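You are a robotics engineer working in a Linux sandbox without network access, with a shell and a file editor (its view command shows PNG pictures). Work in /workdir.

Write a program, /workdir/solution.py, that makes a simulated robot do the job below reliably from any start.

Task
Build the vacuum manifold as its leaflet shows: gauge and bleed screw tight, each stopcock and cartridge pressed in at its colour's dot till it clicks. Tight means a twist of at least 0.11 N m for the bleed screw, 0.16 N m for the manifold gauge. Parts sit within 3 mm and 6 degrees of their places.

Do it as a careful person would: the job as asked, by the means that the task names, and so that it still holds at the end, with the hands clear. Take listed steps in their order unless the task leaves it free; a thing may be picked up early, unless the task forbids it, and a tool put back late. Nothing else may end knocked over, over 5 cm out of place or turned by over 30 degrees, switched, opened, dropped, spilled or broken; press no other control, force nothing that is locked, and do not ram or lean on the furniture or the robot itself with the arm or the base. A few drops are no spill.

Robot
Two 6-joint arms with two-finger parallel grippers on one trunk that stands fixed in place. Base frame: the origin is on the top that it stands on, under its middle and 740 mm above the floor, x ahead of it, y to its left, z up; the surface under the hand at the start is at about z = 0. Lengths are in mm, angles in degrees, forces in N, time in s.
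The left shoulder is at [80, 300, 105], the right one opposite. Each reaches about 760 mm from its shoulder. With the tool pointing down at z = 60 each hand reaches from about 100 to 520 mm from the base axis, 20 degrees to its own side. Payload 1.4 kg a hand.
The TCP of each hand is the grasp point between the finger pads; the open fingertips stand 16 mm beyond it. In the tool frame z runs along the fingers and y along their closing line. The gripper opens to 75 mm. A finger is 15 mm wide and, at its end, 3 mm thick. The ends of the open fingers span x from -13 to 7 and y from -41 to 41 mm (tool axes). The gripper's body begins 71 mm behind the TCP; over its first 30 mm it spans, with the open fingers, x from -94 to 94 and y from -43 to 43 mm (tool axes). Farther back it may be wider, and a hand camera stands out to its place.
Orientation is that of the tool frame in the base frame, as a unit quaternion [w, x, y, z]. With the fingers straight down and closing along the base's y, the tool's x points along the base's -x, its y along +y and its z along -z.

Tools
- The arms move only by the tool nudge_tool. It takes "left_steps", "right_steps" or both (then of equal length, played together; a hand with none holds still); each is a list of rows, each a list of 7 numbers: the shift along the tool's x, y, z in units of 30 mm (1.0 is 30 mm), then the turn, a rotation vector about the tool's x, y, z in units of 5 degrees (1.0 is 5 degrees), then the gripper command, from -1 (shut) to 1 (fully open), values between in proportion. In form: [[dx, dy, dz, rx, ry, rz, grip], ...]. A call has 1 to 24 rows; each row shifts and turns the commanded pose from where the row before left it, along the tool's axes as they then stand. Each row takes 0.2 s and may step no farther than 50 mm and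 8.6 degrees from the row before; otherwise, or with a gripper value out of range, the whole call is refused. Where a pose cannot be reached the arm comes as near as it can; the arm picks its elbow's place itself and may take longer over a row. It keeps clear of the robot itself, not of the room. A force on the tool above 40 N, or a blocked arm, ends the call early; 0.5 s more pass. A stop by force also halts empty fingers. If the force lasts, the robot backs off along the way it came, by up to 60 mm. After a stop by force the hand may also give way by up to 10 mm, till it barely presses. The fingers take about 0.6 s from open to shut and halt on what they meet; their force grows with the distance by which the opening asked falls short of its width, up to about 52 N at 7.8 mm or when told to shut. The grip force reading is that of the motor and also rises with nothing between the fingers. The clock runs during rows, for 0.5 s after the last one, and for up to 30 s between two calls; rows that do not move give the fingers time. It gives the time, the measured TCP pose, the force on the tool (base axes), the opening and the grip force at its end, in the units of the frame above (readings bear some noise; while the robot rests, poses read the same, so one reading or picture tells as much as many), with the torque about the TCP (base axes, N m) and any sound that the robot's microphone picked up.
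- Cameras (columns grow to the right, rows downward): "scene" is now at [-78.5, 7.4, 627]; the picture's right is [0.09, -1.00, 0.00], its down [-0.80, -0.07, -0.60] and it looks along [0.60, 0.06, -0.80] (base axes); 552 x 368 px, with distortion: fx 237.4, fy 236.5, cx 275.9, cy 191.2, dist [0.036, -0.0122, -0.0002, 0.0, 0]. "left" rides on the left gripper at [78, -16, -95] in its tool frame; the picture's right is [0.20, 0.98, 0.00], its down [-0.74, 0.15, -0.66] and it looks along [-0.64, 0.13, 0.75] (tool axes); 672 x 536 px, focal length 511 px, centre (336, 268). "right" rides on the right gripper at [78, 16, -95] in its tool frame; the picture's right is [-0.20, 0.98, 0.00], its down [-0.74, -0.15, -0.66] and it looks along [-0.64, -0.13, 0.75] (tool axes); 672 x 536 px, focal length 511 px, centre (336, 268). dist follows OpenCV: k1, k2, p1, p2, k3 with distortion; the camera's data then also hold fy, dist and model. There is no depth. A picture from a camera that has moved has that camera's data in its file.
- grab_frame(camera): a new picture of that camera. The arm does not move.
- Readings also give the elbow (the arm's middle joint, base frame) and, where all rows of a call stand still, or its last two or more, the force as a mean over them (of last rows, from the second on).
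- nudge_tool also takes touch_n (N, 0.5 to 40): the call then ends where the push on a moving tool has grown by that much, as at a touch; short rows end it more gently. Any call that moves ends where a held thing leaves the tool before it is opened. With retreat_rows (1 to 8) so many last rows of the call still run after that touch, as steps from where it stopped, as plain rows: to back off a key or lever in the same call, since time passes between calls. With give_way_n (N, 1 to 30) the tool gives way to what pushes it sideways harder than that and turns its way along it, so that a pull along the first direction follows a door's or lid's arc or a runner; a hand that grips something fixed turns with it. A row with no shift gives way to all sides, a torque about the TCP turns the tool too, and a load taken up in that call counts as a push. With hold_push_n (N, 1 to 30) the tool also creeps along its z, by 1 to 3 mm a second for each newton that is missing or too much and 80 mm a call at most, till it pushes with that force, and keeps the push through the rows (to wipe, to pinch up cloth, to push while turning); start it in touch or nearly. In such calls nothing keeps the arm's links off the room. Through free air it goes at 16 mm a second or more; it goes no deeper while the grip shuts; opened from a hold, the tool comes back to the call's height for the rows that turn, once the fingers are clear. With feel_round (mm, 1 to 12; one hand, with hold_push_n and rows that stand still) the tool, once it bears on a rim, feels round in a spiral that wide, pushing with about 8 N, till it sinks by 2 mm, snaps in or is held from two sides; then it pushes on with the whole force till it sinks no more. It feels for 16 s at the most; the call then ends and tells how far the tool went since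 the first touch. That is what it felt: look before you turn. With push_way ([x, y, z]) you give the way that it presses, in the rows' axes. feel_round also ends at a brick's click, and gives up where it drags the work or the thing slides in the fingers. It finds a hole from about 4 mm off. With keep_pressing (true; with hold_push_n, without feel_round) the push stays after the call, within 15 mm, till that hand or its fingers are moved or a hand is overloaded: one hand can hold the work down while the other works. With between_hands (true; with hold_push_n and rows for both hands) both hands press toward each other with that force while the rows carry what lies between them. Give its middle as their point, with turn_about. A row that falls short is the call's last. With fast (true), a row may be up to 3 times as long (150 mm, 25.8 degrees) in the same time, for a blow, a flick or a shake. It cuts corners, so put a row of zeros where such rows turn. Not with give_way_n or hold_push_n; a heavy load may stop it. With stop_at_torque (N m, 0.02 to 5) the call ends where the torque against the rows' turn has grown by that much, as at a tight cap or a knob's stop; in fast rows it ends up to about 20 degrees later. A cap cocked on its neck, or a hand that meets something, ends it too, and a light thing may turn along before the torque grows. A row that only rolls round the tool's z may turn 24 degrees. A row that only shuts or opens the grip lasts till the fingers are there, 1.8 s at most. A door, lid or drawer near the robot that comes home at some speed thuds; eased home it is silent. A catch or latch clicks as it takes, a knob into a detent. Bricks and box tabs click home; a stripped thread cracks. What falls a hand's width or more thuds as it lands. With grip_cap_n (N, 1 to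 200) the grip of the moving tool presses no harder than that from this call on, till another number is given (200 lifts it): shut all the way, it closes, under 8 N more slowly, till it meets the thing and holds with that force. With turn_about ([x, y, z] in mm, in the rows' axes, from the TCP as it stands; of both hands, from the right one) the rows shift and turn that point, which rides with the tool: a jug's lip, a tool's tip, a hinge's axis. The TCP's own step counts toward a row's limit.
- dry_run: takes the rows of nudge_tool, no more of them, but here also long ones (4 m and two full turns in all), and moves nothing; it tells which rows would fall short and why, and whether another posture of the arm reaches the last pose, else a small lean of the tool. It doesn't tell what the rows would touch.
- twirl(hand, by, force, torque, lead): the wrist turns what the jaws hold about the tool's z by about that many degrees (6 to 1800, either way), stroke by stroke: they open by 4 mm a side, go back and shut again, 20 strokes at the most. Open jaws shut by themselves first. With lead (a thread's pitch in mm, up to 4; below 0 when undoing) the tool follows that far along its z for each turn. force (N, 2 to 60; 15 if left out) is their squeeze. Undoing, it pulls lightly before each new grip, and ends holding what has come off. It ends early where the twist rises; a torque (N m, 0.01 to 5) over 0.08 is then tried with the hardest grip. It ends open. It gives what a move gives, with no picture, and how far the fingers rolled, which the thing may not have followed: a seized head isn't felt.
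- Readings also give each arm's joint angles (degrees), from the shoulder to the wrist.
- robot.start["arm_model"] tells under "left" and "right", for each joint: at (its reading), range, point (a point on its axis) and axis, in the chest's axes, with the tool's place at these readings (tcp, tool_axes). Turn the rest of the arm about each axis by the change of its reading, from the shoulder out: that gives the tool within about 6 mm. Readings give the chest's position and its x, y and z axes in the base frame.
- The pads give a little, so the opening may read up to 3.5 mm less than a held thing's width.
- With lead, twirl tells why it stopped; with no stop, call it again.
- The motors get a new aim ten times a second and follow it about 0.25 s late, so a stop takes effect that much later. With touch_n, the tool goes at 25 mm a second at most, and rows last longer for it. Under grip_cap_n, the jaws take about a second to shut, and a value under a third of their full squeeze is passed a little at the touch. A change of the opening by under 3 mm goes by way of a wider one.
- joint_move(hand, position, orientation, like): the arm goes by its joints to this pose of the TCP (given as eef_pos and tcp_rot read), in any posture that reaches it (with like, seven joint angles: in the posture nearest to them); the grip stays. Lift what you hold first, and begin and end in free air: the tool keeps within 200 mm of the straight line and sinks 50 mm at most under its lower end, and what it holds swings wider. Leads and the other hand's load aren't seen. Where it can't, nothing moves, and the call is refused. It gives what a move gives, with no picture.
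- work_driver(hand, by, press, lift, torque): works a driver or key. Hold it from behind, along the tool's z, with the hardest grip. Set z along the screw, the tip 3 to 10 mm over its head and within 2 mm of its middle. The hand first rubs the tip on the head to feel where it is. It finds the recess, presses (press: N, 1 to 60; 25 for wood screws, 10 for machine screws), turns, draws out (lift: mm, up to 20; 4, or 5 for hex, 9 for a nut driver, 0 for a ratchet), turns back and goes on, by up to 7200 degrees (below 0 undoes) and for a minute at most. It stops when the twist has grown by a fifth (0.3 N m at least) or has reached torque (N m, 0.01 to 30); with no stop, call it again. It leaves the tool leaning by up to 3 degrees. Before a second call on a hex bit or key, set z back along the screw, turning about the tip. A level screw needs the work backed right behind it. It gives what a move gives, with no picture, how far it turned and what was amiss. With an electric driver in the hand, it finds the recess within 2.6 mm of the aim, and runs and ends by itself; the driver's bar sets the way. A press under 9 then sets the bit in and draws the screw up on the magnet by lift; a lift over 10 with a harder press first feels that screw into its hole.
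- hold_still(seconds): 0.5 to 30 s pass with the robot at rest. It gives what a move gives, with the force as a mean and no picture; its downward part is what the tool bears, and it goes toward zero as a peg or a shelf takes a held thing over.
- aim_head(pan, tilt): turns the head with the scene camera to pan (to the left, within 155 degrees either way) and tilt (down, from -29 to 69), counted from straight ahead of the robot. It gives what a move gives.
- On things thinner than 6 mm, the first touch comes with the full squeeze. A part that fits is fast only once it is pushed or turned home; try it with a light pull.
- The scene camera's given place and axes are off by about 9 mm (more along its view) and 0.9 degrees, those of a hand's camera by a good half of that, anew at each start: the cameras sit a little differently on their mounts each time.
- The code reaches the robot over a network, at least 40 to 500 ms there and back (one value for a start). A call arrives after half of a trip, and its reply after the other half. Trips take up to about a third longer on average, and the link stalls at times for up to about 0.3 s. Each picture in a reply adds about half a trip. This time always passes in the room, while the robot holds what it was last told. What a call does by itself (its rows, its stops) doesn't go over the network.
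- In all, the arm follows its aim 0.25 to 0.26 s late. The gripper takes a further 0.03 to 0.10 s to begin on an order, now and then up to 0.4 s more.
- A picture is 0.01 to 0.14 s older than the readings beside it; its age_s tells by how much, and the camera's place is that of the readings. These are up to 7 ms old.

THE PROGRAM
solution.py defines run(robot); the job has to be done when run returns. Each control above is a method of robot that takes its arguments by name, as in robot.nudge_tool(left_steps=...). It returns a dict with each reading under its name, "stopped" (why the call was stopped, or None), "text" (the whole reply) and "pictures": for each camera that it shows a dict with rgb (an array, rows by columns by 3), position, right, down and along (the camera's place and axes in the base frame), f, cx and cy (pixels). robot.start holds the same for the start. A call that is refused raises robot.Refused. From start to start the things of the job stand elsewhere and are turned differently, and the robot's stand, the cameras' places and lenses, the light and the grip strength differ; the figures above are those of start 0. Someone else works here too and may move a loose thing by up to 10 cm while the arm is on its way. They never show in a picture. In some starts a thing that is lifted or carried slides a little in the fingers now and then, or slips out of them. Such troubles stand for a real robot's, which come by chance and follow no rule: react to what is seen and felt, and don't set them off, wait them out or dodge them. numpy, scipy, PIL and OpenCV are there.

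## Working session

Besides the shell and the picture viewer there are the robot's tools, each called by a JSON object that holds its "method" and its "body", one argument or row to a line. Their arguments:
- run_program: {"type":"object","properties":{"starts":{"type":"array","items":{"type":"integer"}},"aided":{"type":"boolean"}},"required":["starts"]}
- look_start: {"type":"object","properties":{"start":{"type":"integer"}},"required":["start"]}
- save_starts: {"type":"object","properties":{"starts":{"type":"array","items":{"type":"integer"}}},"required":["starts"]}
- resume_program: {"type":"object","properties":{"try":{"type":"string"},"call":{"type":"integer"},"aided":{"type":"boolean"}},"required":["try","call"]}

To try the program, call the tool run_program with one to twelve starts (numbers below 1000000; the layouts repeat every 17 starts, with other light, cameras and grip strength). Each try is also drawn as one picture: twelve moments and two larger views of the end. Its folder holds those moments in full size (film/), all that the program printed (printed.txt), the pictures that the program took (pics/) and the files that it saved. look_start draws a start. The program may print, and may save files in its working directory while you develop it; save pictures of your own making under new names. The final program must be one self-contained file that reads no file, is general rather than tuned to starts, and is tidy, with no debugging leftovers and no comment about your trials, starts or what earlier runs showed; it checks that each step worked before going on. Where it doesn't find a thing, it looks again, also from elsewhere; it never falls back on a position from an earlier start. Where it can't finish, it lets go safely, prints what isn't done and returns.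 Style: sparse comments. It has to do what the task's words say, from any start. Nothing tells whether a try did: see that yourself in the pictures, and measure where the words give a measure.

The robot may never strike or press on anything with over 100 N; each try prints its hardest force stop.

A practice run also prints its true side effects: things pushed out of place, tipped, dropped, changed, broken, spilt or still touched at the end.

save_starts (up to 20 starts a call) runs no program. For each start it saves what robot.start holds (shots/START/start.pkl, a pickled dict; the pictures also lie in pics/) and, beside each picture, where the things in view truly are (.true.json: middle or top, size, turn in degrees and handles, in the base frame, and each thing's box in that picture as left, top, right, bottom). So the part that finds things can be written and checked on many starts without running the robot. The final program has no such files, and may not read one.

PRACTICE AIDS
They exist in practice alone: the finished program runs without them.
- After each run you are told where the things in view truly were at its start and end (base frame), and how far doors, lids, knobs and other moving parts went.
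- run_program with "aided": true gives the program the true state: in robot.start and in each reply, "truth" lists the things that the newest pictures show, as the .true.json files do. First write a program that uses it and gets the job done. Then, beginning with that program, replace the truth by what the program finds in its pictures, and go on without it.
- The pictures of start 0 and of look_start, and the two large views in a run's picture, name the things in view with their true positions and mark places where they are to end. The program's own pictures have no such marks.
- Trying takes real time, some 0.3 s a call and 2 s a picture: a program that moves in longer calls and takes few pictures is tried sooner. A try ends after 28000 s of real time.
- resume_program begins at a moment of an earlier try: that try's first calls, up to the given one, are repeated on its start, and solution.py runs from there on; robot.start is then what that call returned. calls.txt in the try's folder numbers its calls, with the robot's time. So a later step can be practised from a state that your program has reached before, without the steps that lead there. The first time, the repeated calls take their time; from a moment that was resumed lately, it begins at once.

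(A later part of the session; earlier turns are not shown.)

```bash
cd /workdir; cat src/f_world.py
```

```text
# ---------------------------------------------------------------- what is known of the room

class Trouble(Exception):
    pass


class Blocked(Trouble):
    pass


class Body:
    """A thing with an uncertain pose in the frame of its parent."""

    def __init__(self, world, kind, parent=None, local=None, spread=np.zeros(6)):
        self.world, self.kind, self.parent, self.local = world, kind, parent, local or Pose()
        self.name = kind
        world.join(self, np.diag(np.square(spread)))

    @property
    def shape(self):
        return SHAPES[self.kind]

    @property
    def pose(self):
        return self.parent.pose @ self.local if self.parent else self.local

    def sensitivity(self):
        """How the pose in the room depends on the errors of all estimates."""
        if not self.parent:
            return np.eye(len(self.world.cov))[self.slot]
        R = self.parent.pose.R
        H = shift_twist(R @ self.local.p) @ self.parent.sensitivity()
        H[:, self.slot] = turn_twist(R)
        return H

    def correct(self, d):
        self.local = self.local.moved(d)

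    def put(self, parent, local, spread):
        """Forgets the old pose; the spread is given in the parent's axes."""
        self.parent, self.local = parent, local
        cov = self.world.cov
        cov[self.slot] = cov[:, self.slot] = 0
        self.loosen(spread)

    def loosen(self, spread, height=0.):
        """Allows for a further motion about the point at this height on the thing's axis."""
        A = shift_twist(-height * self.local.R[:, 2])
        self.world.cov[self.slot, self.slot] += A @ np.diag(np.square(spread)) @ A.T

    def spin(self, angle):
        """Allows for a turn about the thing's own axis."""
        axis = np.r_[0, 0, 0, self.local.R[:, 2] * angle]
        self.world.cov[self.slot, self.slot] += np.outer(axis, axis)

    def pass_to(self, parent):
        """Stays where it is, but goes with another parent from now on."""
        world, at = self.world, parent.pose if parent else Pose()
        F = np.eye(len(world.cov))
        F[self.slot] = turn_twist(at.R.T) @ world.relative(self, parent)
        world.cov = F @ world.cov @ F.T
        self.parent, self.local = parent, at.inv() @ self.pose

    def lose(self):
        """No longer counts on the thing's being where it was."""
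        self.pass_to(None)
        self.world.things.remove(self)

    def pinch(self, height, round_):
        """Takes in that the thing lies square between the pads of its parent, held at this height."""
        axis, across = self.local.R[:, 2], self.local.R[:, 1]
        H, miss = np.zeros((6, 6)), np.zeros(6)
        H[0], miss[0] = shift_twist(height * axis)[1] / .2, -(self.local @ (Z * height))[1] / .2
        for row, v in enumerate([axis] if round_ else [axis, np.cross(across, axis)], 1):
            H[row, 3:], miss[row] = np.cross(v, Y) / .4, -v[1] / DEG / .4
        self.world.update(np.eye(len(self.world.cov))[self.slot], H.T @ H, H.T @ miss)

    def slide(self, distance):
        """Allows for a slide between the pads or on the table."""
        if self.parent:
            self.loosen(distance * np.array([1, .2, 1, .25, 1, .25]), (self.local.inv() @ PAD)[2])
        else:
            self.loosen([distance, distance, 0, 0, 0, distance / 2])

    @property
    def root(self):
        """The thing that this one moves with: it stands on the table or is held."""
        return self.parent.root if isinstance(self.parent, Body) else self

    def family(self):
        return [self] + [b for child in self.world.things if child.parent is self for b in child.family()]


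class World:
    """One Kalman filter over the things, the cameras and the errors of the arms."""

    def __init__(self):
        self.cov = np.zeros((0, 0))
        self.members, self.things, self.arms = [], [], []
        self.rng = np.random.default_rng(0)
        self.put_wall(-400)

    def put_wall(self, y):
        self.wall, self.room = y, [(shape, Pose()) for shape in room_shapes(y)]

    def join(self, member, cov):
        member.slot = slice(len(self.cov), len(self.cov) + len(cov))
        self.cov = block_diag(self.cov, cov) if len(self.cov) else cov
        self.members.append(member)

    def add(self, kind, parent, local, spread):
        self.things.append(Body(self, kind, parent, local, spread))
        return self.things[-1]

    def relative(self, body, other):
        H = body.sensitivity()
        return H - shift_twist(body.pose.p - other.pose.p) @ other.sensitivity() if other else H

    def doubt(self, body, other):
        H = self.relative(body, other)
        return H @ self.cov @ H.T

    def update(self, H, info, pull):
        cross = self.cov @ H.T
        gain = cross @ np.linalg.inv(np.eye(6) + info @ H @ cross)
        self.cov = self.cov - gain @ info @ cross.T
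        self.cov = (self.cov + self.cov.T) / 2
        change = gain @ pull
        for member in self.members:
            member.correct(change[member.slot])

    def scene(self, without=()):
        pairs = [(b.shape, b.pose) for b in self.things + self.arms if b not in without]
        return pairs + [pair for arm in self.arms if arm not in without for pair in arm.limbs()]

    def in_sight(self, point, eyes, without):
        """Which of the eyes have a free view of the point."""
        rays, free = unit(eyes - point), np.ones(len(eyes), bool)
        for shape, pose in self.scene(without):
            for solid in shape.solids:
                if solid.colour is not None:
                    free &= solid.hit(pose.inv() @ point, rays @ pose.R) == np.inf
        return free

    def fit(self, pic, group):
        """Fits the things of the group, as one with the first, to the picture."""
        pic.pose = pic.camera.pose
        floor = np.array([.2, .2, .2, .045, .045, .045]) * pic.grain
        cov = self.doubt(group[0], pic.camera) + np.diag(floor ** 2)
        return best_fit(pic, [(b.shape, b.pose) for b in group], self.scene(group), cov, self.rng)

    def accept(self, pic, body, fit):
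        floor = np.diag([.15, .15, .15, .05, .05, .05]) ** 2 * pic.grain ** 2
        soften = np.linalg.inv(np.eye(6) + fit.info @ floor)
        self.update(self.relative(body, pic.camera), soften @ fit.info, soften @ fit.pull)

    def see(self, pic, group, slides=(0,)):
        """Corrects the estimates if the picture shows the group where it is expected, or slid a little."""
        body, cov = group[0], self.cov.copy()
        for slide in slides:
            if slide:
                body.root.slide(slide)
                pic.camera.parent.loosen(slide)
            fit = self.fit(pic, group)
            need = body.shape.need + (.004 * slide if slide else -.12 * (body.parent in self.arms))
            fit.good = fit.share > need and fit.count >= 14 + 2 * slide and fit.surprise < 32
            if fit.good:
                self.accept(pic, body, fit)
                return True
        self.cov = cov
        return False

    def seek(self, pic, body, middle, half, need=0.):
        """Looks for a thing anywhere in a box on the table; true if it was found."""
        group = body.family()
        members, others = [(b.shape, body.pose.inv() @ b.pose) for b in group], self.scene(group)
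        pic.pose = pic.camera.pose
        step, yaws = 9., body.pose.yaw + np.arange(-75, 76, 30)
        if body.kind == 'chamber':
            pic, step = pic.thin_lines(), 4.5
        places = hunt(pic, members, others, middle, half, yaws, step)
        free = (at for at in places if self.clearance(raised(at, 8) @ body.shape.skin, group + self.arms, False).min() > -6)
        cov = np.diag([6, 6, 4, .6, .6, 4.]) ** 2
        fits = [best_fit(pic, [(shape, at @ pose) for shape, pose in members], others, cov, self.rng)
                for at in itertools.islice(free, 8)]
        best = max(fits, key=lambda fit: fit.share * min(fit.count, 60), default=None)
        if best is None or best.share < max(need, body.shape.need) or best.count < 40:
            return False
        body.put(None, best.origin, [60, 60, .05, .05, .05, 20])
        self.accept(pic, body, best)
        return True

    def clearance(self, pts, without=(), room=True):
        """Distance of each point from the nearest thing, as far as 50 mm."""
        gap = np.minimum(pts[:, 2], 50)
        low, high = pts.min(0) - 50, pts.max(0) + 50
        for shape, pose in [(b.shape, b.pose) for b in self.things + self.arms if b not in without] + room * self.room:
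            skin = pose @ shape.skin
            if (skin.min(0) < high).all() and (skin.max(0) > low).all():
                near = np.flatnonzero(pts[:, 2] < skin[:, 2].max() + 50)
                for k in range(2):
                    near = near[(pts[near, k] > skin[:, k].min() - 50) & (pts[near, k] < skin[:, k].max() + 50)]
                gap[near] = np.minimum(gap[near], shape.gap(pose.inv() @ pts[near]))
        return gap
```

```bash
cd /workdir; cat src/g_hand.py src/h_find.py
```

```text
# ---------------------------------------------------------------- an arm

LAG = np.array([.25, .65, .52, .42, .38, .32])
STIFFNESS = np.array([80., 80, 80, 10, 10, 10]) * DEG
OPEN = 75.


class Arm:
    """Moves one arm and tells where its tool truly is.

    The errors are, six each: joint offsets, backlash, sag under weight, the stand, the tool, and a
    rest that fades as the arm moves.
    """
    REST = np.array([.45, .45, .45, .1, .1, .1])
    parent = None

    def __init__(self, robot, world, side):
        self.robot, self.world, self.side = robot, world, side
        self.sign = s = 1 if side == 'left' else -1
        self.chain = Chain(robot.start, side)
        self.errors = np.array([[0, .35, .1, 0, 0, 0], [-.165, -.05, -.01, -.04, -.08, -.05], [0, .04, .03, .45, .55, 0],
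                                [2, 0, -3, -.1, -1.05, 0], [.7, .43 * s - .12, -.9, -.16 * s, 0, 0], [0] * 6])
        root = np.diag(np.r_[.5, .5, .5, 2.8, 1.6, 2, [.05] * 6, .01, .02, .02, .15, .15, .05,
                             2, 2, 2, .2, .35, .01, .6, .6, .6, .3, .3, .3, self.REST])
        root[18, 3] = 4.1 * root[3, 3]
        world.join(self, root @ root.T)
        world.arms.append(self)
        self.camera = Body(world, 'camera', self, MOUNTS[side], [4.5, 4, 5, .5, .5, .5])
        self.q = np.array(robot.start[side + '_joint angles'])[JOINTS]
        self.sense = np.zeros(6)
        self.note(robot.start)
        self.aim, self.way = self.q.copy(), np.zeros(6)
        self.opening, self.held, self.weight, self.latest = OPEN, None, 0., None
        self.clicked = self.steep = False

    @property
    def shape(self):
        return gripper_shape(self.side, round(self.width))

    @property
    def pose(self):
        return self.model(self.q)

    def limbs(self):
        joints, _, tool = self.chain.skeleton(self.q + self.errors[0])
        for a, b in ((joints[1], joints[2]), (joints[2], joints[3]), (joints[3], tool @ (-170 * Z))):
            across = unit(np.cross(b - a, [.01, 1, .01]))
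            yield limb_shape(round(norm(b - a), -1)), Pose(a, np.array([across, np.cross(unit(b - a), across), unit(b - a)]).T)

    def stand(self):
        hub = Pose(self.chain.points[0])
        return hub.moved(self.errors[3]) @ hub.inv()

    def offset(self, q):
        return self.errors[0] + self.errors[1] * self.sense + self.errors[2] * self.chain.weight_torques(q)

    def model(self, q):
        return (self.stand() @ self.chain.forward(q + self.offset(q)) @ Pose().moved(self.errors[4])).moved(self.errors[5])

    def sensitivity(self):
        pose, J = self.chain.jacobian(self.q + self.errors[0])
        H = np.zeros((6, len(self.world.cov)))
        H[:, self.slot] = np.hstack([J, J * self.sense, J * self.chain.weight_torques(self.q),
                                     shift_twist(pose.p - self.chain.points[0]), turn_twist(pose.R), np.eye(6)])
        return H

    def correct(self, d):
        self.errors = self.errors + d.reshape(6, 6)

    def loosen(self, size):
        rest = slice(self.slot.stop - 6, self.slot.stop)
        self.world.cov[rest, rest] += np.diag((.8 * size * self.REST) ** 2)

    def note(self, reply):
        w, *xyz = reply[self.side + '_tcp_rot']
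        read = Pose(reply[self.side + '_eef_pos'], Rotation.from_quat([*xyz, w]).as_matrix())
        q = np.array(reply[self.side + '_joint angles'])[JOINTS]
        pose, J = self.chain.jacobian(q)
        trust = np.array([.2, .2, .2, .1, .1, .1])
        self.moved_to(q + np.linalg.solve(np.eye(6) + J.T @ (trust[:, None] * J), J.T @ (trust * read.minus(pose))))
        self.width = reply[self.side + '_gripper_width']
        self.reply = reply

    def moved_to(self, q):
        step = q - self.q
        self.sense = np.clip(self.sense + step / .3, -1, 1)
        self.q = q
        keep = np.exp(-norm(step) / 12)
        rest, cov = slice(self.slot.stop - 6, self.slot.stop), self.world.cov
        self.errors[5] *= keep
        cov[rest] *= keep
        cov[:, rest] *= keep
        cov[rest, rest] += np.diag((1 - keep * keep) * self.REST ** 2)

    def picture(self):
        data = self.robot.grab_frame(camera=self.side)['pictures'][self.side]
        return Picture(data, self.camera)

    def bearing(self, point):
        way = point - self.chain.points[0]
        return np.arctan2(way[1], way[0]) / DEG

    def solve(self, goal, seed=None, margin=1.5):
        """Joint angles that bring the true tool to the goal, or None."""
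        if seed is None:
            seed = np.array([self.bearing(goal.p) * self.chain.axes[0, 2], 25, 75, 70, 90, 0])
        q, left = self.chain.inverse(self.stand().inv() @ goal, seed, margin - 2, self.offset(seed))
        if left < 15:
            q, left = self.chain.inverse(goal, np.clip(q, *self.chain.range.T), margin, self.offset(q), self.model)
        return q if left < .3 else None

    def slack(self, q):
        return np.abs(self.chain.range - q[:, None]).min()

    def reach(self, goal, seed):
        q = self.solve(goal, seed, 1.)
        if q is None:
            raise Trouble(f'the {self.side} arm cannot reach {goal.p.round()}')
        return q

    def strain(self, q, force, point=None):
        """How far the joints must be aimed beyond q to press with a force (N) at a point."""
        pose, J = self.chain.jacobian(q + self.errors[0])
        lever = np.zeros(3) if point is None else point - self.model(q).p
        return (J[:3].T @ force / DEG + J[3:].T @ np.cross(lever, force)) / 1000 / STIFFNESS

    def carrying(self, q):
        return self.strain(q, Z * self.weight) if self.weight else np.zeros(6)

    def send(self, rows, **options):
        """Plays rows of shift (mm), turn (degrees) and opening; false if a stop that was asked for ended them."""
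        rows = [[float(v) for v in (*shift / 30, *turn / 5, 2 * opening / OPEN - 1)] for shift, turn, opening in rows]
        for i in range(0, len(rows), 24):
            self.note(self.robot.nudge_tool(**{self.side + '_steps': rows[i:i + 24]}, **options))
            self.clicked |= any(line.startswith('heard') and 'snap' in line for line in self.reply['text'].splitlines())
            stopped, short = self.reply['stopped'], 'out of reach' in self.reply['text']
            if stopped or short:
                self.aim, self.way = self.q.copy(), np.zeros(6)
            if self.held and (self.width < self.opening + 1 or 'left the tool' in str(stopped)):
                part, self.held, self.weight = self.held, None, 0.
                part.lose()
                raise Trouble(f'the {part.name} slipped out of the {self.side} hand')
            if short:
                raise Blocked(f'the {self.side} arm fell short')
            if stopped and options:
                return False
            if stopped:
                raise Trouble(f'the {self.side} arm was stopped: {stopped}')
        return True

    def command(self, aims, **options):
        """Sends the motors through these joint aims."""
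        rows, pose = [], self.chain.forward(self.aim)
        for q in np.clip(aims, *(self.chain.range + [.2, -.2]).T):
            step = pose.inv() @ self.chain.forward(q)
            count = int(max(norm(step.p) / 45, norm(rotvec(step.R)) / 8.4)) + 1
            for part in [self.chain.forward(self.aim + (q - self.aim) * (i + 1) / count) for i in range(count)]:
                step, pose = pose.inv() @ part, part
                rows.append((step.p, rotvec(step.R), self.opening))
            self.aim = q
        return self.send(rows, **options)

    def follow(self, path, **options):
        """Goes through the joint angles of the path, aiming ahead by what friction and backlash hold back."""
        lag = self.way * np.clip(self.way * (self.aim - self.q - self.carrying(self.q)), .3 * LAG, 2.2 * LAG)
        aims, last = [], self.q
        for q in path:
            turned = (q - last) * self.way < -.08 + 9 * (self.way == 0)
            self.way = np.where(turned, np.sign(q - last), self.way)
            lag = np.where(turned, self.way * LAG, lag)
            last = np.where((q - last) * self.way > 0, q, last)
            aims.append(q + lag - self.errors[1] * (self.way - self.sense) + self.carrying(q))
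        return self.command(aims + aims[-1:], **options)

    def press(self, goal, forces, point):
        """Presses with these forces, one after the other, while the tool stays at about the goal."""
        q = self.reach(goal, self.q)
        self.command([q + self.carrying(q) + self.strain(q, np.array(force), point) for force in forces])
        self.way = np.zeros(6)

    def twist(self, torque):
        """Bears on what the fingers hold with this torque (N m) for a moment; gives the angle that it yielded."""
        was, strain = self.pose, self.chain.jacobian(self.q)[1][3:].T @ torque / STIFFNESS
        self.command([self.q + strain * share for share in (.4, .7, 1, 1)])
        self.way = np.zeros(6)
        return self.pose.minus(was)[3:] @ unit(torque)

    def paced(self, corners, speed):
        """Joint angles for each row along the corners, eased at both ends; speed is in mm a row."""
        corners = np.array(corners)
        poses = [self.chain.forward(q) for q in corners]
        legs = [max(norm(a.minus(b) * [1, 1, 1, 0, 0, 0]), 4.5 * norm(a.minus(b)[3:]), 5 * np.abs(qa - qb).max(), 1e-6)
                for a, b, qa, qb in zip(poses, poses[1:], corners, corners[1:])]
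        count = int(sum(legs) / speed) + (3 if sum(legs) > speed else 1)
        weights = np.minimum(np.minimum(np.arange(count) + 1, count - np.arange(count)), 3)
        along = np.cumsum(weights) / weights.sum() * sum(legs)
        return list(np.array([np.interp(along, np.r_[0, np.cumsum(legs)], column) for column in corners.T]).T)

    def angles(self, poses):
        return list(itertools.accumulate(poses, lambda q, pose: self.reach(pose, q), initial=self.q))[1:]

    def trace(self, poses, speed):
        self.follow(self.paced([self.q] + self.angles(poses), speed))

    def line(self, goal, speed=12.):
        start = self.pose
        way = goal.minus(start)
        count = int(max(norm(way[:3]) / 15, norm(way[3:]) / 5)) + 1
        self.trace([start.moved(way * (i + 1) / count) for i in range(count)], speed)

    def settle(self, goal, within, tries=3):
        """Works the pads to their place against the friction."""
        for _ in range(tries):
            if norm((goal @ PAD - self.pose @ PAD) * [1, 1, .7]) > within:
                self.trace([goal], 2)

    def grip(self, opening):
        self.opening = float(np.clip(opening, 0, OPEN))
        self.command([self.aim] * 3)

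    def rise(self, height):
        """Goes straight up by this much, or as far as it can."""
        for goal in (raised(self.pose, height * share) for share in (1, .7, .4)):
            if self.solve(goal, self.q, 1.) is not None:
                return self.line(goal, 10)

    def gaps(self, path, without=(), width=None):
        """Clearance of the hand and its load at each of these joint angles."""
        skin = gripper_shape(self.side, round(width or self.width)).skin
        load = self.held.family() if self.held else []
        if load:
            skin = np.vstack([skin, self.held.local @ self.held.shape.skin])
        path = np.array(path)
        gaps = self.world.clearance((self.model(path) @ skin).reshape(-1, 3), [self, *load, *without])
        return np.min([gaps.reshape(len(path), -1).min(1), self.own_gaps(path, skin), self.arm_gaps(path)], axis=0)

    def bulk(self, path):
        """Points along the forearm and wrist and on the hand at each of these joint angles, and their radii."""
        joints, _, tool = self.chain.skeleton(path)
        ends = [*joints[2:], tool @ (-120 * Z[None])]
        spine = np.stack([a + (b.reshape(-1, 3) - a) * share for a, b, count in zip(ends, ends[1:], (8, 3, 2, 2))
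                          for share in (np.arange(count) + 1) / count], 1)
        hand = tool @ self.shape.skin[self.shape.skin[:, 2] < -60][::2]
        return np.concatenate([spine, hand], 1), np.repeat([35., 0], [spine.shape[1], hand.shape[1]])

    def arm_gaps(self, path, q=None):
        """Clearance from the other arm as it stands or at the angles q, beyond what the robot keeps by itself."""
        other, = set(self.world.arms) - {self}
        (mine, a), (theirs, b) = self.bulk(path), other.bulk((other.q if q is None else q)[None])
        room = a[:, None] + b + 30 * (a[:, None] + b > 0)
        return (cdist(mine.reshape(-1, 3), theirs[0]).reshape(len(path), *room.shape) - room).min((1, 2))

    def own_gaps(self, path, skin):
        """Clearance of points of the tool from the arm's own foot and upper arm, and of the arm from the wall."""
        (foot, shoulder, elbow, *wrist), _, tool = self.chain.skeleton(np.array(path))
        gaps = [joint[:, 1] - 48 - self.world.wall for joint in (elbow, *wrist[:2])]
        for a, b in ((foot * [1, 1, 0], shoulder), (shoulder, elbow)):
            pts, way = tool @ skin[::2] - a[:, None], (b - a)[:, None]
            pts -= np.clip((pts * way).sum(2) / (way * way).sum(2), 0, 1)[..., None] * way
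            gaps.append(np.sqrt((pts * pts).sum(2).min(1)) - 58)
        return np.min(gaps, axis=0)

    def route(self, goal, margin):
        """Corners of a clear way to the goal in joint space."""
        ends = np.array([self.q, goal])
        end_gaps = np.minimum(self.gaps(ends), margin) - 2.5
        end_points = self.model(ends).p
        rng, limits = self.world.rng, (self.chain.range + [2, -2]).T
        lift = np.array([0, -.6, .5, .1, 0, 0])
        ways = [[]] + [[q + lift * a for q, a in zip(ends, pair)] for pair in itertools.product((0, 5, 10, 16, 24), repeat=2)]
        ways.sort(key=lambda way: sum(norm(v - q) for v, q in zip(way, ends)))
        for size in np.linspace(4, 22, 120):
            ways.append([q + lift * size * rng.uniform(0, 1.5) + rng.normal(size=6) * size * .4 for q in ends])
        best = -np.inf, None
        for i, way in enumerate(ways):
            corners = [self.q, *(np.clip(q, *limits) for q in way), goal]
            path = np.array(self.paced(corners, 14))
            away = np.linalg.norm(self.model(path).p[:, None] - end_points, axis=2)
            need = np.minimum((end_gaps + .2 * np.maximum(away - 15, 0)).min(1), margin)
            if (self.gaps(path[2::5]) - need[2::5]).min() > best[0] if len(path) > 5 else True:
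                best = max(best, ((self.gaps(path) - need).min(), corners), key=lambda pair: pair[0])
            if best[0] >= -.03 * i:
                break
        note('route', i, best[0]) if i > 26 else 0
        if best[0] < -.6 * margin:
            raise Blocked(f'no clear way for the {self.side} arm')
        return best[1]

    def travel(self, goal, margin=22., speed=30.):
        """Goes round everything to a pose or to joint angles."""
        q = self.reach(goal, None) if isinstance(goal, Pose) else goal
        self.follow(self.paced(self.route(q, margin), speed))
        self.restate()

    def restate(self):
        """Gives the motors their aim outright, so that the errors of relative rows do not add up."""
        pose = self.chain.forward(self.aim)
        x, y, z, w = Rotation.from_matrix(pose.R).as_quat().tolist()
        try:
            self.note(self.robot.joint_move(hand=self.side, position=pose.p.tolist(), orientation=[w, x, y, z],
                                            like=np.insert(self.aim, 2, 0).tolist()))
        except self.robot.Refused:
            pass


class Head:
    """The scene camera."""

    def __init__(self, robot, world):
        self.robot, self.mount = robot, Body(world, 'head')
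        self.camera = Body(world, 'camera', self.mount, Pose(), [5, 5, 8, .6, .6, .6])

    def picture(self):
        data = self.robot.grab_frame(camera='scene')['pictures']['scene']
        self.mount.local = stated_pose(data)
        return Picture(data, self.camera, 9.)


# ---------------------------------------------------------------- a part that has got away

def render(scene, eye, rays):
    """The distance and the colour of what each ray should meet."""
    reach = eye[2] / np.maximum(-rays[:, 2], .05)
    colours = np.tile(np.array(TABLE, float), (len(rays), 1))
    for shape, pose in scene:
        for solid in shape.solids:
            if solid.colour is not None:
                t = solid.hit(pose.inv() @ eye, rays @ pose.R)
                colours[t < reach], reach = solid.colour, np.minimum(t, reach)
    return reach, colours


class Finder:
    """Makes out a part, lying in any way, in pictures whose other things are known."""

    def __init__(self, world, part):
        self.world, self.shape, self.sort = world, part.shape, sort_of(part)
        self.middle = Z * self.shape.skin[:, 2].max() * .62
        self.tones = TONES.get(self.sort) or [np.multiply(COLOURS.get(part.kind.split()[0], WHITE), .8)]

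    def strays(self, pic):
        """What lies behind the patches of the part's colours that no known thing accounts for, largest first."""
        uv = np.stack(np.meshgrid(*(np.arange(2., n, 4) for n in pic.size)), -1)
        rays = pic.rays(uv.reshape(-1, 2))
        reach, due = render(pic.others, pic.pose.p, rays)
        due, seen = due.reshape(*uv.shape[:2], 3), lookup(pic.blurred(1.2), uv)
        seen = seen - np.median(seen[(due == TABLE).all(2)].mean(1) - contrast(shade(TABLE)).mean())

        def unlike(colour):
            d = seen - contrast(shade(colour))
            return np.linalg.norm(d - .4 * d.mean(2, keepdims=True), axis=2)
        known = np.min([np.where(cv2.dilate((due == c).all(2).astype(np.uint8), np.ones((5, 5))), unlike(c), 9)
                        for c in np.unique(due.reshape(-1, 3), axis=0)], axis=0)
        own = np.min([unlike(c) for c in self.tones], axis=0)
        x, y, z = (pic.pose.p + rays * reach[:, None]).T.reshape(3, *own.shape)
        odd = (own < known - .08) & (own < .55) & (reach.reshape(own.shape) > 150) & (x < 620) & (y < self.world.wall + 845)
        _, labels = cv2.connectedComponents(cv2.morphologyEx(odd.astype(np.uint8), cv2.MORPH_OPEN, np.ones((2, 2))))
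        sizes = np.bincount(labels.ravel(), (known - own).ravel() * (reach / 250) ** 2)[1:]
        for label in 1 + np.argsort(-sizes)[:min((sizes > 4).sum(), 5)]:
            ray = unit(rays[labels.ravel() == label].mean(0))
            yield pic.pose.p + ray * (np.median(z[labels == label]) - pic.pose.p[2]) / ray[2]

    def tumbled(self, pic, spot):
        """Fits of a small part that lies in front of the spot."""
        ray, poses = unit(spot - pic.pose.p), []
        for tilt in (0, 14, 28, 42, 54, 66, 78, 90, 104, 120, 140, 160, 180):
            count = max(1, round(26 * np.sin(tilt * DEG)))
            for i, spin in itertools.product(range(count), range(0, 360, 72 if self.sort == 'stopcock' else 360)):
                R = rot([0, 0, 360 * i / count]) @ rot([0, tilt, 0]) @ rot([0, 0, spin])
                poses.append(Pose(spot - ray * ((self.shape.skin - self.middle) @ R[2]).min() / ray[2] - R @ self.middle, R))
        steps = np.arange(-18, 19, 2.4)
        return self.recognise(pic, poses, [[*pic.pose.R @ [u, v, 0], 0, 0, 0] for u in steps for v in steps])

    def resting(self, pic, near):
        """Fits of a long part that rests, on whatever is there, about below a pose."""
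        middle, steps = near.p * [1, 1, 0], np.arange(-270, 271, 3.)
        eye = middle + Z * 1e6
        rays = unit(np.stack(np.meshgrid(steps, steps, -1e6, indexing='ij'), -1).reshape(-1, 3))
        relief = (eye[2] + rays[:, 2] * render(self.world.scene(self.world.arms), eye, rays)[0]).reshape(len(steps), -1)
        foot, poses = outline(0, 0, *FITS[self.sort][:2], 0, 3)[0], []
        tilts = np.array([rot([roll, pitch, 0]) for roll in range(-24, 25, 4) for pitch in range(-24, 25)])
        for dx, dy, turn in itertools.product(range(-100, 101, 20), range(-100, 101, 20), range(-50, 51, 10)):
            at = flat(dx, dy, 0, near.yaw + turn)
            heights = (relief[tuple(((at @ foot)[:, :2].T / 3 + 90.5).astype(int))] - tilts[:, 2] @ foot.T).max(1)
            poses.append(at.moved(middle) @ Pose(Z * heights.min(), tilts[heights.argmin()]))
        steps = np.arange(-8, 9, 4)
        motions = [[dx, dy, 0, 0, 0, turn] for dx in steps for dy in steps for turn in (-4, -2, 0, 2, 4)]
        return self.recognise(pic.thin_lines() if self.sort == 'chamber' else pic, poses, motions)

    def spread(self, pic, pose):
        ray, A = unit(pose.p - pic.pose.p), shift_twist(-pose.R @ self.middle)
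        turns = (6, 3, 3) if self.sort in FITS else (7, 7, 20 if self.sort == 'stopcock' else .1)
        return A @ block_diag(9 * np.eye(3) + 120 * np.outer(ray, ray), pose.R @ np.diag(turns) ** 2 @ pose.R.T) @ A.T

    def recognise(self, pic, poses, motions):
        """The best of many poses, each tried with some small motions, as (share, pose) pairs."""
        found, motions = [], np.array(motions, float)
        for pose in poses:
            edges = Edges(pic, [(self.shape, pose)], [], 56)
            if edges.n >= 20:
                shifts = (pic.flow(edges.pts, pose.p) @ motions.T).transpose(0, 2, 1)
                scores = edges.score(pic, shifts, 4.5 if pic.grain == 1 else 1.5)
                found.append((scores.max(), pose.moved(motions[scores.argmax()])))
        found.sort(key=lambda pair: -pair[0])
        return self.ranked([pic], [pose for _, pose in found[:14]])

    def ranked(self, pics, poses):
        return sorted((self.fit(pics, pose) for pose in poses), key=lambda pair: pair[1].tilt / 5000 - pair[0])

    def fit(self, pics, pose):
        """Fits one pose to all the pictures; gives the share of the edges that they show, and the pose."""
        cov, shares = self.spread(pics[0], pose), []
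        for pic in pics * min(len(pics), 2):
            fit = best_fit(pic, [(self.shape, pose)], pic.others, cov, self.world.rng)
            if fit.count:
                pose, cov = fit.pose, np.linalg.inv(np.linalg.inv(cov) + fit.info) + np.diag([.4, .4, .4, .2, .2, .2]) ** 2
            shares.append(fit.share * min(fit.count / 36, 1))
        return np.mean(shares[-len(pics):]), pose

    def is_mouth(self, pic, pose):
        """Whether the top of a vial is its open end: the bottom is of one even shade."""
        disc = pose @ np.vstack([outline(0, 0, 2 * r, 2 * r, r, 1)[0] + Z * 55 for r in (2, 3.5, 5, 6)])
        low, high = np.percentile(lookup(pic.blurred(.6), pic.project(disc)[None])[0], (10, 90), axis=0)
        note('mouth', unit(pic.pose.p - pose @ (Z * 55)) @ pose.R[:, 2] * 100, '%.3f' % norm(high - low))
        return norm(high - low) > .17
```

```bash
cd /workdir; sed -n 1,350p src/j_job.py
```

```text
# ---------------------------------------------------------------- the job

Hold = namedtuple('Hold', 'width height spare squeeze weight lift round pitches')
HOLDS = {'insert': Hold(32, 17.5, 18, 8, .5, 25, False, (0, 8, 16)),
         'vial': Hold(16.7, 41, 14, 4.5, 0, 28, True, (0, 8, 16, 24)),
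         'chamber': Hold(58, 65, 17, 58, 3, 18, False, (20, 25, 30, 35, 40)),
         'lid': Hold(58, 18, 17, 58, 2.5, 25, False, (0, 8, 16, 24, 32)),
         'screw': Hold(22, 21.5, 16, 22, 0, 22, True, (0, 10, 20, 30, 36)),
         'gauge': Hold(42, 33, 16, 42, .5, 22, True, (0, 10, 20, 30, 36)),
         'stopcock': Hold(13, 39, 14, 13, 0, 32, True, (0, 10, 20, 28, 35, 42)),
         'cartridge': Hold(15.2, 50, 16, 15.2, 0, 34, True, (10, 20, 28, 35, 42))}
# Length and width of the long parts where they fit, and whether they go into (1) or over (-1) their seats.
FITS = {'insert': (136, 32, 1), 'chamber': (242, 50, -1), 'lid': (241, 49, 1)}
# The way of their leading corner (x, y, z from the rim's corner) and how much they pitch and roll meanwhile.
HOOK = ((-3, -3, 4, 1, 1), (-3, -3, -4, 1, 1), (3.5, -3, -4.5, 1, 1), (2.5, -3, -4, 0, 1), (0, 3.5, -4.5, 0, 1),
        (0, 3, -5.5, 0, 0), (0, 0, -7, 0, 0))
STEEP = [(side * pitch, sink) for pitch in range(0, 170, 7) for side in (1, -1) for sink in (0, 3, 6)]
STROKE = 78
PARKS = ((310, 295, 215, 24), (400, 320, 250, 45), (290, 330, 330, 55))
MAJOR = ('insert', 'base', 'lid', 'right tray', 'left tray', 'chamber')

# A part goes depth mm into its parent; a threaded one then ends at the height tight.
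Step = namedtuple('Step', 'part parent seat depth snaps tight', defaults=(False, None))
LEAFLET = [Step('insert', 'base', flat(POCKET, 0, 11), 7),
           *(Step(f'vial {i + 1}', 'insert', flat(-x, 0, 0), 18) for i, x in enumerate(WELLS)),
           Step('chamber', 'base', flat(0, 0, 11), 7),
           Step('lid', 'chamber', flat(0, 0, 67), 7),
           Step('screw', 'lid', flat(SCREW_PORT, 0, 13.3), 3.7, tight=7.5),
           Step('gauge', 'lid', flat(GAUGE_PORT, 0, 12.3), 4.7, tight=8),
           *(Step(f'{colour} stopcock', 'lid', flat(x, 0, -4), 21, True) for colour, x in PORTS.items()),
           *(Step(f'{colour} cartridge', f'{colour} stopcock', flat(0, 0, 38.2), 8.4, True) for colour in PORTS)]


def sort_of(body):
    return body.kind.split()[-1]


def any_turn(body):
    return HOLDS[sort_of(body)].round and sort_of(body) != 'stopcock'


def ends_of(body):
    """The points of a part that have to meet their places."""
    return np.zeros((1, 3)) if HOLDS[sort_of(body)].round else np.outer([1, -1], X) * body.shape.skin[:, 0].max()


def grasps(sort, pitch, sink):
    """Poses of the tool in the frame of the part, each with what speaks against it.

    Steep grasps, for a part that has fallen over, have a sink: how far the pads stay short of its axis.
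    """
    hold = HOLDS[sort]
    if sink is not None:
        height = 46.5 if sort == 'stopcock' else hold.height - (abs(pitch) > 125) * {'screw': 11, 'gauge': 6}.get(sort, 0)
        ways = [(heading, height, sink * np.sign(pitch), 2 * sink + 8 * (pitch < 0)) for heading in range(0, 360, 15)]
    elif sort == 'stopcock':
        ways = [(side + off, hold.height + 1.3 * abs(off) ** .5 * (abs(off) > 8), 0, 5 * (abs(off) > 8) + abs(off) / 5)
                for side in (90, 270) for off in (0, 8, -8, 20, -20, 35, -35, 50, -50)]
    elif hold.round:
        ways = [(heading, hold.height, 0, 0) for heading in range(0, 360, 15)]
    else:
        ways = [(heading, hold.height, along, along / 4) for heading in (0, 180) for along in (0, 25, 45)]
    for heading, height, short, cost in ways:
        R = hand_axes(heading, pitch)
        yield Pose(rot(Z * heading) @ [-short, 0, height] - R @ PAD, R), cost + abs(pitch) / 3


def backed(tool, distance):
    """The tool raised within the plane of its pads."""
    return tool.moved(unit(Z - tool.R[:, 1] * tool.R[2, 1]) * distance)


class Job:
    def __init__(self, robot):
        self.robot, self.world = robot, World()
        self.left, self.right = (Arm(robot, self.world, side) for side in ('left', 'right'))
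        self.head = Head(robot, self.world)
        self.table = Body(self.world, 'table')
        self.named, self.homes = {}, {}

    def other(self, arm):
        return self.right if arm is self.left else self.left

    def nearest(self, point):
        return sorted(self.world.arms, key=lambda arm: -arm.sign * point[1])

    # ------------------------------------------------------------ looking

    def stock(self, kind):
        body = self.named[kind] = self.world.add(kind, None, flat(0, 0, 0, -90), np.zeros(6))
        for i, (part, at) in enumerate(STOCK.get(kind, ())):
            play = .6 if part == 'vial' else .3
            thing = self.world.add(part, body, Pose(at), [play, play, .1, .5, .5, 2 if 'stopcock' in part else .01])
            thing.name = f'vial {i + 1}' if part == 'vial' else part
            self.named[thing.name] = thing
        return body

    def survey(self):
        """Finds the large things with the scene camera, then learns the errors of both arms on them."""
        pic = self.head.picture()
        for kind in MAJOR:
            body = self.stock(kind)
            y = {'left tray': 230, 'right tray': -230}.get(kind, 0)
            for pan in (0, 12, -12, None):
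                if self.world.seek(pic, body, (335, y), (245, 210)):
                    break
                if pan is None:
                    raise Trouble(f'the {kind} is nowhere to be seen')
                self.robot.aim_head(pan=pan + y / 12, tilt=48)
                pic = self.head.picture()
        self.world.put_wall(wall_in(pic) + 15)
        for arm in self.world.arms:
            self.world.see(arm.picture(), [arm])
        for arm in (self.right, self.left):
            tray = arm.side + ' tray'
            for kind, turn in ((tray, 0), ('lid', 20), ('base', -25), ('insert', 30), (tray, -50)):
                self.look(arm, self.named[kind], turn * arm.sign)
            self.park(arm)
        pic.pose = pic.camera.pose
        self.world.put_wall(wall_in(pic) + 3)

    def missing(self, pic, shown):
        """The things on the table that are not in their places, though this share of them is in view."""
        for body in self.world.things:
            if body.parent is None and body.kind in MAJOR:
                fit = self.world.fit(pic.thin_lines() if body.kind == 'chamber' else pic, body.family())
                whole = Edges(pic, [(b.shape, b.pose) for b in body.family()], []).n
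                if fit.edges.n > shown * whole and fit.share < body.shape.need:
                    yield body, fit.share

    def check_table(self, suspicious=False):
        """Finds again whatever has been moved on the table; true if something was."""
        if not suspicious and not any(self.missing(self.head.picture(), .7)):
            return False
        for arm in self.world.arms:
            self.park(arm)
        pic, moved = self.head.picture(), False
        for body, share in list(self.missing(pic, .3)):
            was = body.pose
            if self.world.seek(pic, body, was.p, (130, 130), share + .15):
                print(f'the {body.name} has been moved by {norm(body.pose.p - was.p):.0f} mm')
                moved = True
        return moved

    def glance(self, arm, *focus):
        """Takes a picture and corrects all that it shows; gives the things that were seen."""
        arm.latest = pic = arm.picture()
        world, groups, seen = self.world, [], []
        for body in world.things:
            covered = body.kind == 'insert' and self.named['chamber'].parent is self.named['base']
            if body.kind in MAJOR and not isinstance(body.parent, Arm) and not covered:
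                group = [body]
                for member in group:
                    group += [b for b in world.things if b.parent is member and b.kind not in MAJOR and b not in focus]
                count = Edges(pic, [(b.shape, b.pose) for b in group], world.scene(group)).n
                if count > (12 if body in focus else 50):
                    groups.append((count, group))
        groups = [group for _, group in sorted(groups, key=lambda g: -g[0])]
        groups += [[body] for body in focus if all(body is not group[0] for group in groups)]
        for slides in ((0,), (3, 10)):
            for group in groups:
                roots = {body.root for body in focus} - {body.root for body in seen}
                if (slides == (0,) or group[0].root in roots) and world.see(pic, group, slides):
                    seen.append(group[0])
        return seen

    @staticmethod
    def viewpoint(arm, point, turn, pitch, distance):
        """The tool's pose for a view of the point just past the fingertips; turn counts from the arm's plane."""
        R = hand_axes(arm.bearing(point) + turn, pitch)
        return Pose(point - R @ (arm.camera.local.p + unit([-.5, .1 * arm.sign, .86]) * distance), R)

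    def view(self, arm, point, tools, without=()):
        """Goes to the first of the poses that has room and a free view of the point; false if none has."""
        eyes = np.array([tool @ arm.camera.local.p for tool in tools])
        for tool in itertools.compress(tools, self.world.in_sight(point, eyes, [arm, *without])):
            q = arm.solve(tool)
            if q is not None and arm.gaps([q])[0] > 33:
                with contextlib.suppress(Blocked):
                    arm.travel(q, 30)
                    return True
        return False

    def look(self, arm, body, turn=0., point=None):
        """Looks at a thing from nearby; true if it was seen."""
        point = body.pose @ (Z * body.shape.skin[:, 2].max()) if point is None else point
        tools = [self.viewpoint(arm, point, turn + swing, pitch, distance) for pitch, distance, swing
                 in itertools.product((5, 15, 25, -8, 38), (215, 240, 265), (0, -25, 25))]
        return self.view(arm, point, tools, body.family()) and body in self.glance(arm, body)

    def watch(self, arm, part):
        """Brings the free hand to where it sees the other hand's part from another side."""
        point = min(part.pose @ (ends_of(part) * .6 + Z * 10), key=lambda end: norm(end - arm.pose.p))
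        sight = unit(point - self.other(arm).camera.pose.p)
        tools = {}
        for turn, pitch, distance in itertools.product((0, -20, 20, -40, 40), (0, 15, 30, 45, 60), (230, 280, 330, 390)):
            tool = self.viewpoint(arm, point, turn, pitch, distance)
            tools[tool] = distance / 3 + abs(turn) / 2 + 60 * abs(unit(point - tool @ arm.camera.local.p) @ sight)
        return self.view(arm, point, sorted(tools, key=tools.get), [part])

    def park(self, arm, *work):
        """Takes the hand aside, clear of the other one at the poses of its work."""
        other = self.other(arm)
        places = [arm.reach(Pose([x, y * arm.sign, z], hand_axes(0, pitch)), None) for x, y, z, pitch in PARKS]
        path = np.array([other.q] + [other.reach(pose, None) for pose in work])
        q = max(places, key=lambda q: min(other.arm_gaps(path, q).min(), 30))
        if np.abs(q - arm.q).max() > 5:
            arm.travel(q)

    # ------------------------------------------------------------ taking and placing

    def stance(self, arm, part, tool, lift, slack=5, steep=False):
        """What speaks against working with the tool at this pose and above it."""
        hold = HOLDS[sort_of(part)]
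        skin = gripper_shape(arm.side, round(min(hold.width + hold.spare, OPEN))).skin
        if tool.R[2, 2] > -.1 or abs(tool.R[2, 1]) > .55 or (tool @ skin)[:, 2].min() < 0:
            return np.inf
        tips = self.world.clearance(tool @ skin[skin[:, 2] > 0], [*self.world.arms, part]).min() if steep else 9
        q = arm.solve(tool, margin=1.7) if tips > 0 else None
        high = None if q is None else arm.solve(backed(tool, lift), q, 1.7)
        if high is None:
            return np.inf
        tight = 2.5 * max(0, slack - min(arm.slack(q), arm.slack(high))) + 6 * max(0, 2.5 - tips)
        own = arm.own_gaps([q, high], skin).min()
        skin = np.vstack([backed(tool, h) @ skin[skin[:, 2] < (20 if h else 0)] for h in (0, 12, 30)])
        gap = min(own / 2, self.world.clearance(skin, [*self.world.arms, part]).min())
        return (np.inf if gap < 1 else 60 / min(gap, 14)) + tight + abs(q[5]) / 20 + abs(q[4] - 90) / 10

    def plan(self, part, seats, depth, attempt, steep=False):
        """The arm and its grasp for which the part and the first seat that will do are within reach and clear."""
        sort, best = sort_of(part), (np.inf,)
        hold, free = HOLDS[sort], steep or any_turn(part)
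        styles = STEEP if steep else [(pitch, None) for pitch in hold.pitches]

        @lru_cache(None)
        def choices(arm, pitch, sink):
            tools, costs = zip(*grasps(sort, pitch, sink))
            costs = costs + self.world.rng.uniform(0, 6 * min(attempt, 3), len(costs))
            return tools, costs + [self.stance(arm, part, part.pose @ tool, hold.lift + 12, 5, steep) for tool in tools]
        for seat in seats:
            for arm, (pitch, sink) in itertools.product(self.nearest(part.pose.p), styles):
                across = 30 * (part.pose.p[1] * arm.sign < -120)
                if across + abs(pitch) / 3 + 8 > best[0]:
                    continue
                tools, picks = choices(arm, pitch, sink)
                puts = np.array([self.stance(arm, part, seat @ tool, depth + 21, 9, steep)
                                 if across + (picks.min() if free else cost) < best[0] else np.inf
                                 for tool, cost in zip(tools, picks)])
                i, j = (picks.argmin(), puts.argmin()) if free else ((picks + puts).argmin(),) * 2
                if across + picks[i] + puts[j] < best[0]:
                    best = across + picks[i] + puts[j], arm, tools[i], steep
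            if best[1:]:
                note('plan', best[1].side, 'cost %.0f' % best[0], best[2].p, best[2].R[:, 2], steep)
                return best[1:]

    def pick(self, part, arm, grasp, steep):
        hold, height = HOLDS[sort_of(part)], (grasp @ PAD)[2]
        self.park(self.other(arm), part.pose @ grasp, backed(part.pose @ grasp, hold.lift + 10))
        arm.opening = min(hold.width + hold.spare, OPEN)
        arm.travel(backed(part.pose @ grasp, hold.lift + 10))
        if part not in self.glance(arm, part):
            if self.check_table(True):
                raise Trouble(f'the way to the {part.name} has changed')
            if not self.look(arm, part):
                part.lose()
                raise Trouble(f'the {part.name} is not where it was')
            arm.travel(backed(part.pose @ grasp, hold.lift + 10))
        arm.line(backed(part.pose @ grasp, 18))
        if not {part, part.parent} & {*self.glance(arm, part)}:
            raise Trouble(f'the {part.name} cannot be made out')
        arm.settle(backed(part.pose @ grasp, 18), 3, 1)
        arm.line(part.pose @ grasp, 6)
        arm.settle(part.pose @ grasp, 1.3)
        note('before grip', (arm.pose.inv() @ part.pose).inv().minus(grasp))
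        arm.grip(hold.width - hold.squeeze)
        if not max(arm.opening + 1, hold.width - 4) < arm.width < hold.width + 5:
            arm.grip(hold.width + hold.spare)
            raise Trouble(f'the fingers missed the {part.name}')
        self.homes[part] = part.pose
        part.pass_to(arm)
        part.loosen(np.multiply([.4, 1.5, .3, 2, 1, .01 if hold.round else 2], 1 + 2 * steep), height)
        part.pinch(height, hold.round)
        part.spin(15 * (steep and sort_of(part) == 'stopcock'))
        arm.held, arm.weight, arm.steep = part, hold.weight, steep
        arm.line(backed(arm.pose, hold.lift), 8)
        self.check_hold(arm)
        if steep:
            arm.rise(50)
        note('in hand', part.local.inv().minus(grasp), arm.width)

    def fetch(self, part, seat, depth, attempt):
        """Takes a part so that it can go into its seat; one that lies badly is first laid down another way."""
        round_ = HOLDS[sort_of(part)].round
        plan = (part.pose.tilt < 8 or not round_) and self.plan(part, [seat], depth, attempt)
        plan = plan or round_ and self.plan(part, [seat], depth, attempt, True)
        if plan:
            return self.pick(part, *plan)
        plan = self.plan(part, self.bare_places(part), 9, attempt, round_)
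        if not plan:
            raise Trouble(f'no grasp for the {part.name}')
        self.pick(part, *plan)
        self.put_down(plan[0])
        raise Trouble(f'the {part.name} had to be laid down another way')

    def bare_places(self, part):
        """Poses for a part on the bare table: lying with its top away from an arm, or else as it is."""
        tilts = (55, 90, 104) if part.kind in ('screw', 'gauge') else () if part.kind in FITS else (90,)
        spots = np.array(list(itertools.product(range(150, 481, 30), range(-330, 331, 30), [0])))
        for tilt, arm in itertools.product((*tilts, None), self.nearest(part.pose.p)):
            attitude = rot(Y * tilt) if tilt else rot(-Z * arm.bearing(part.pose.p)) @ part.pose.R
            away = np.linalg.norm(spots - arm.chain.points[0] * [1, 1, 0], axis=1)
            poses = (flat(*spot[:2], -(part.shape.skin @ attitude[2]).min(), arm.bearing(spot)) @ Pose(R=attitude)
                     for spot in spots[np.argsort(np.abs(away - 270))])
            yield from itertools.islice((pose for pose in poses if self.world.clearance(
                (pose @ part.shape.skin) * [1, 1, 0] + Z * 36, [*self.world.arms, part]).min() > 35), 0, 9, 4)

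    def put_down(self, arm):
        part = arm.held
        place = next(filter(None, (self.facing(arm, self.table, at, 9) for at in self.bare_places(part))), None)
        if not place:
            raise Trouble(f'no place for the {part.name}')
        self.park(self.other(arm), self.above(arm, self.table, place, 0))
        arm.travel(self.above(arm, self.table, place, 30))
        self.glance(arm)
        arm.line(self.above(arm, self.table, place, 1), 5)
        self.release(arm, self.table, place)
        part.lose()

    def check_hold(self, arm, *focus):
        """Measures the held part anew, as it may have slid between the pads; gives the things seen."""
        arm.held.slide(.25)
        arm.held.spin(5 * (sort_of(arm.held) == 'stopcock'))
        seen = self.glance(arm, arm.held, *focus)
        if arm.held not in seen:
            raise Trouble(f'the {arm.held.name} cannot be made out in the hand')
        return seen

    def facing(self, arm, parent, seat, depth):
        """The seat, turned to suit the arm where the held part's turn is free; None if it is out of reach."""
        turns = range(0, 360, 5) if arm.steep else range(0, 360, 10) if any_turn(arm.held) else [0]
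        costs = {turned: self.stance(arm, arm.held, self.above(arm, parent, turned, 0), depth + 21, 5, arm.steep)
                 for turned in (seat @ flat(0, 0, 0, turn) for turn in turns)}
        return min(costs, key=costs.get) if min(costs.values()) < np.inf else None

    def carry(self, arm, parent, seat, depth, second_look):
        """Brings the held part over its seat; gives the other arm too if its camera looks on."""
        part, other = arm.held, self.other(arm)
        self.park(other, *(self.above(arm, parent, seat, height) for height in (0, depth + 20)))
```

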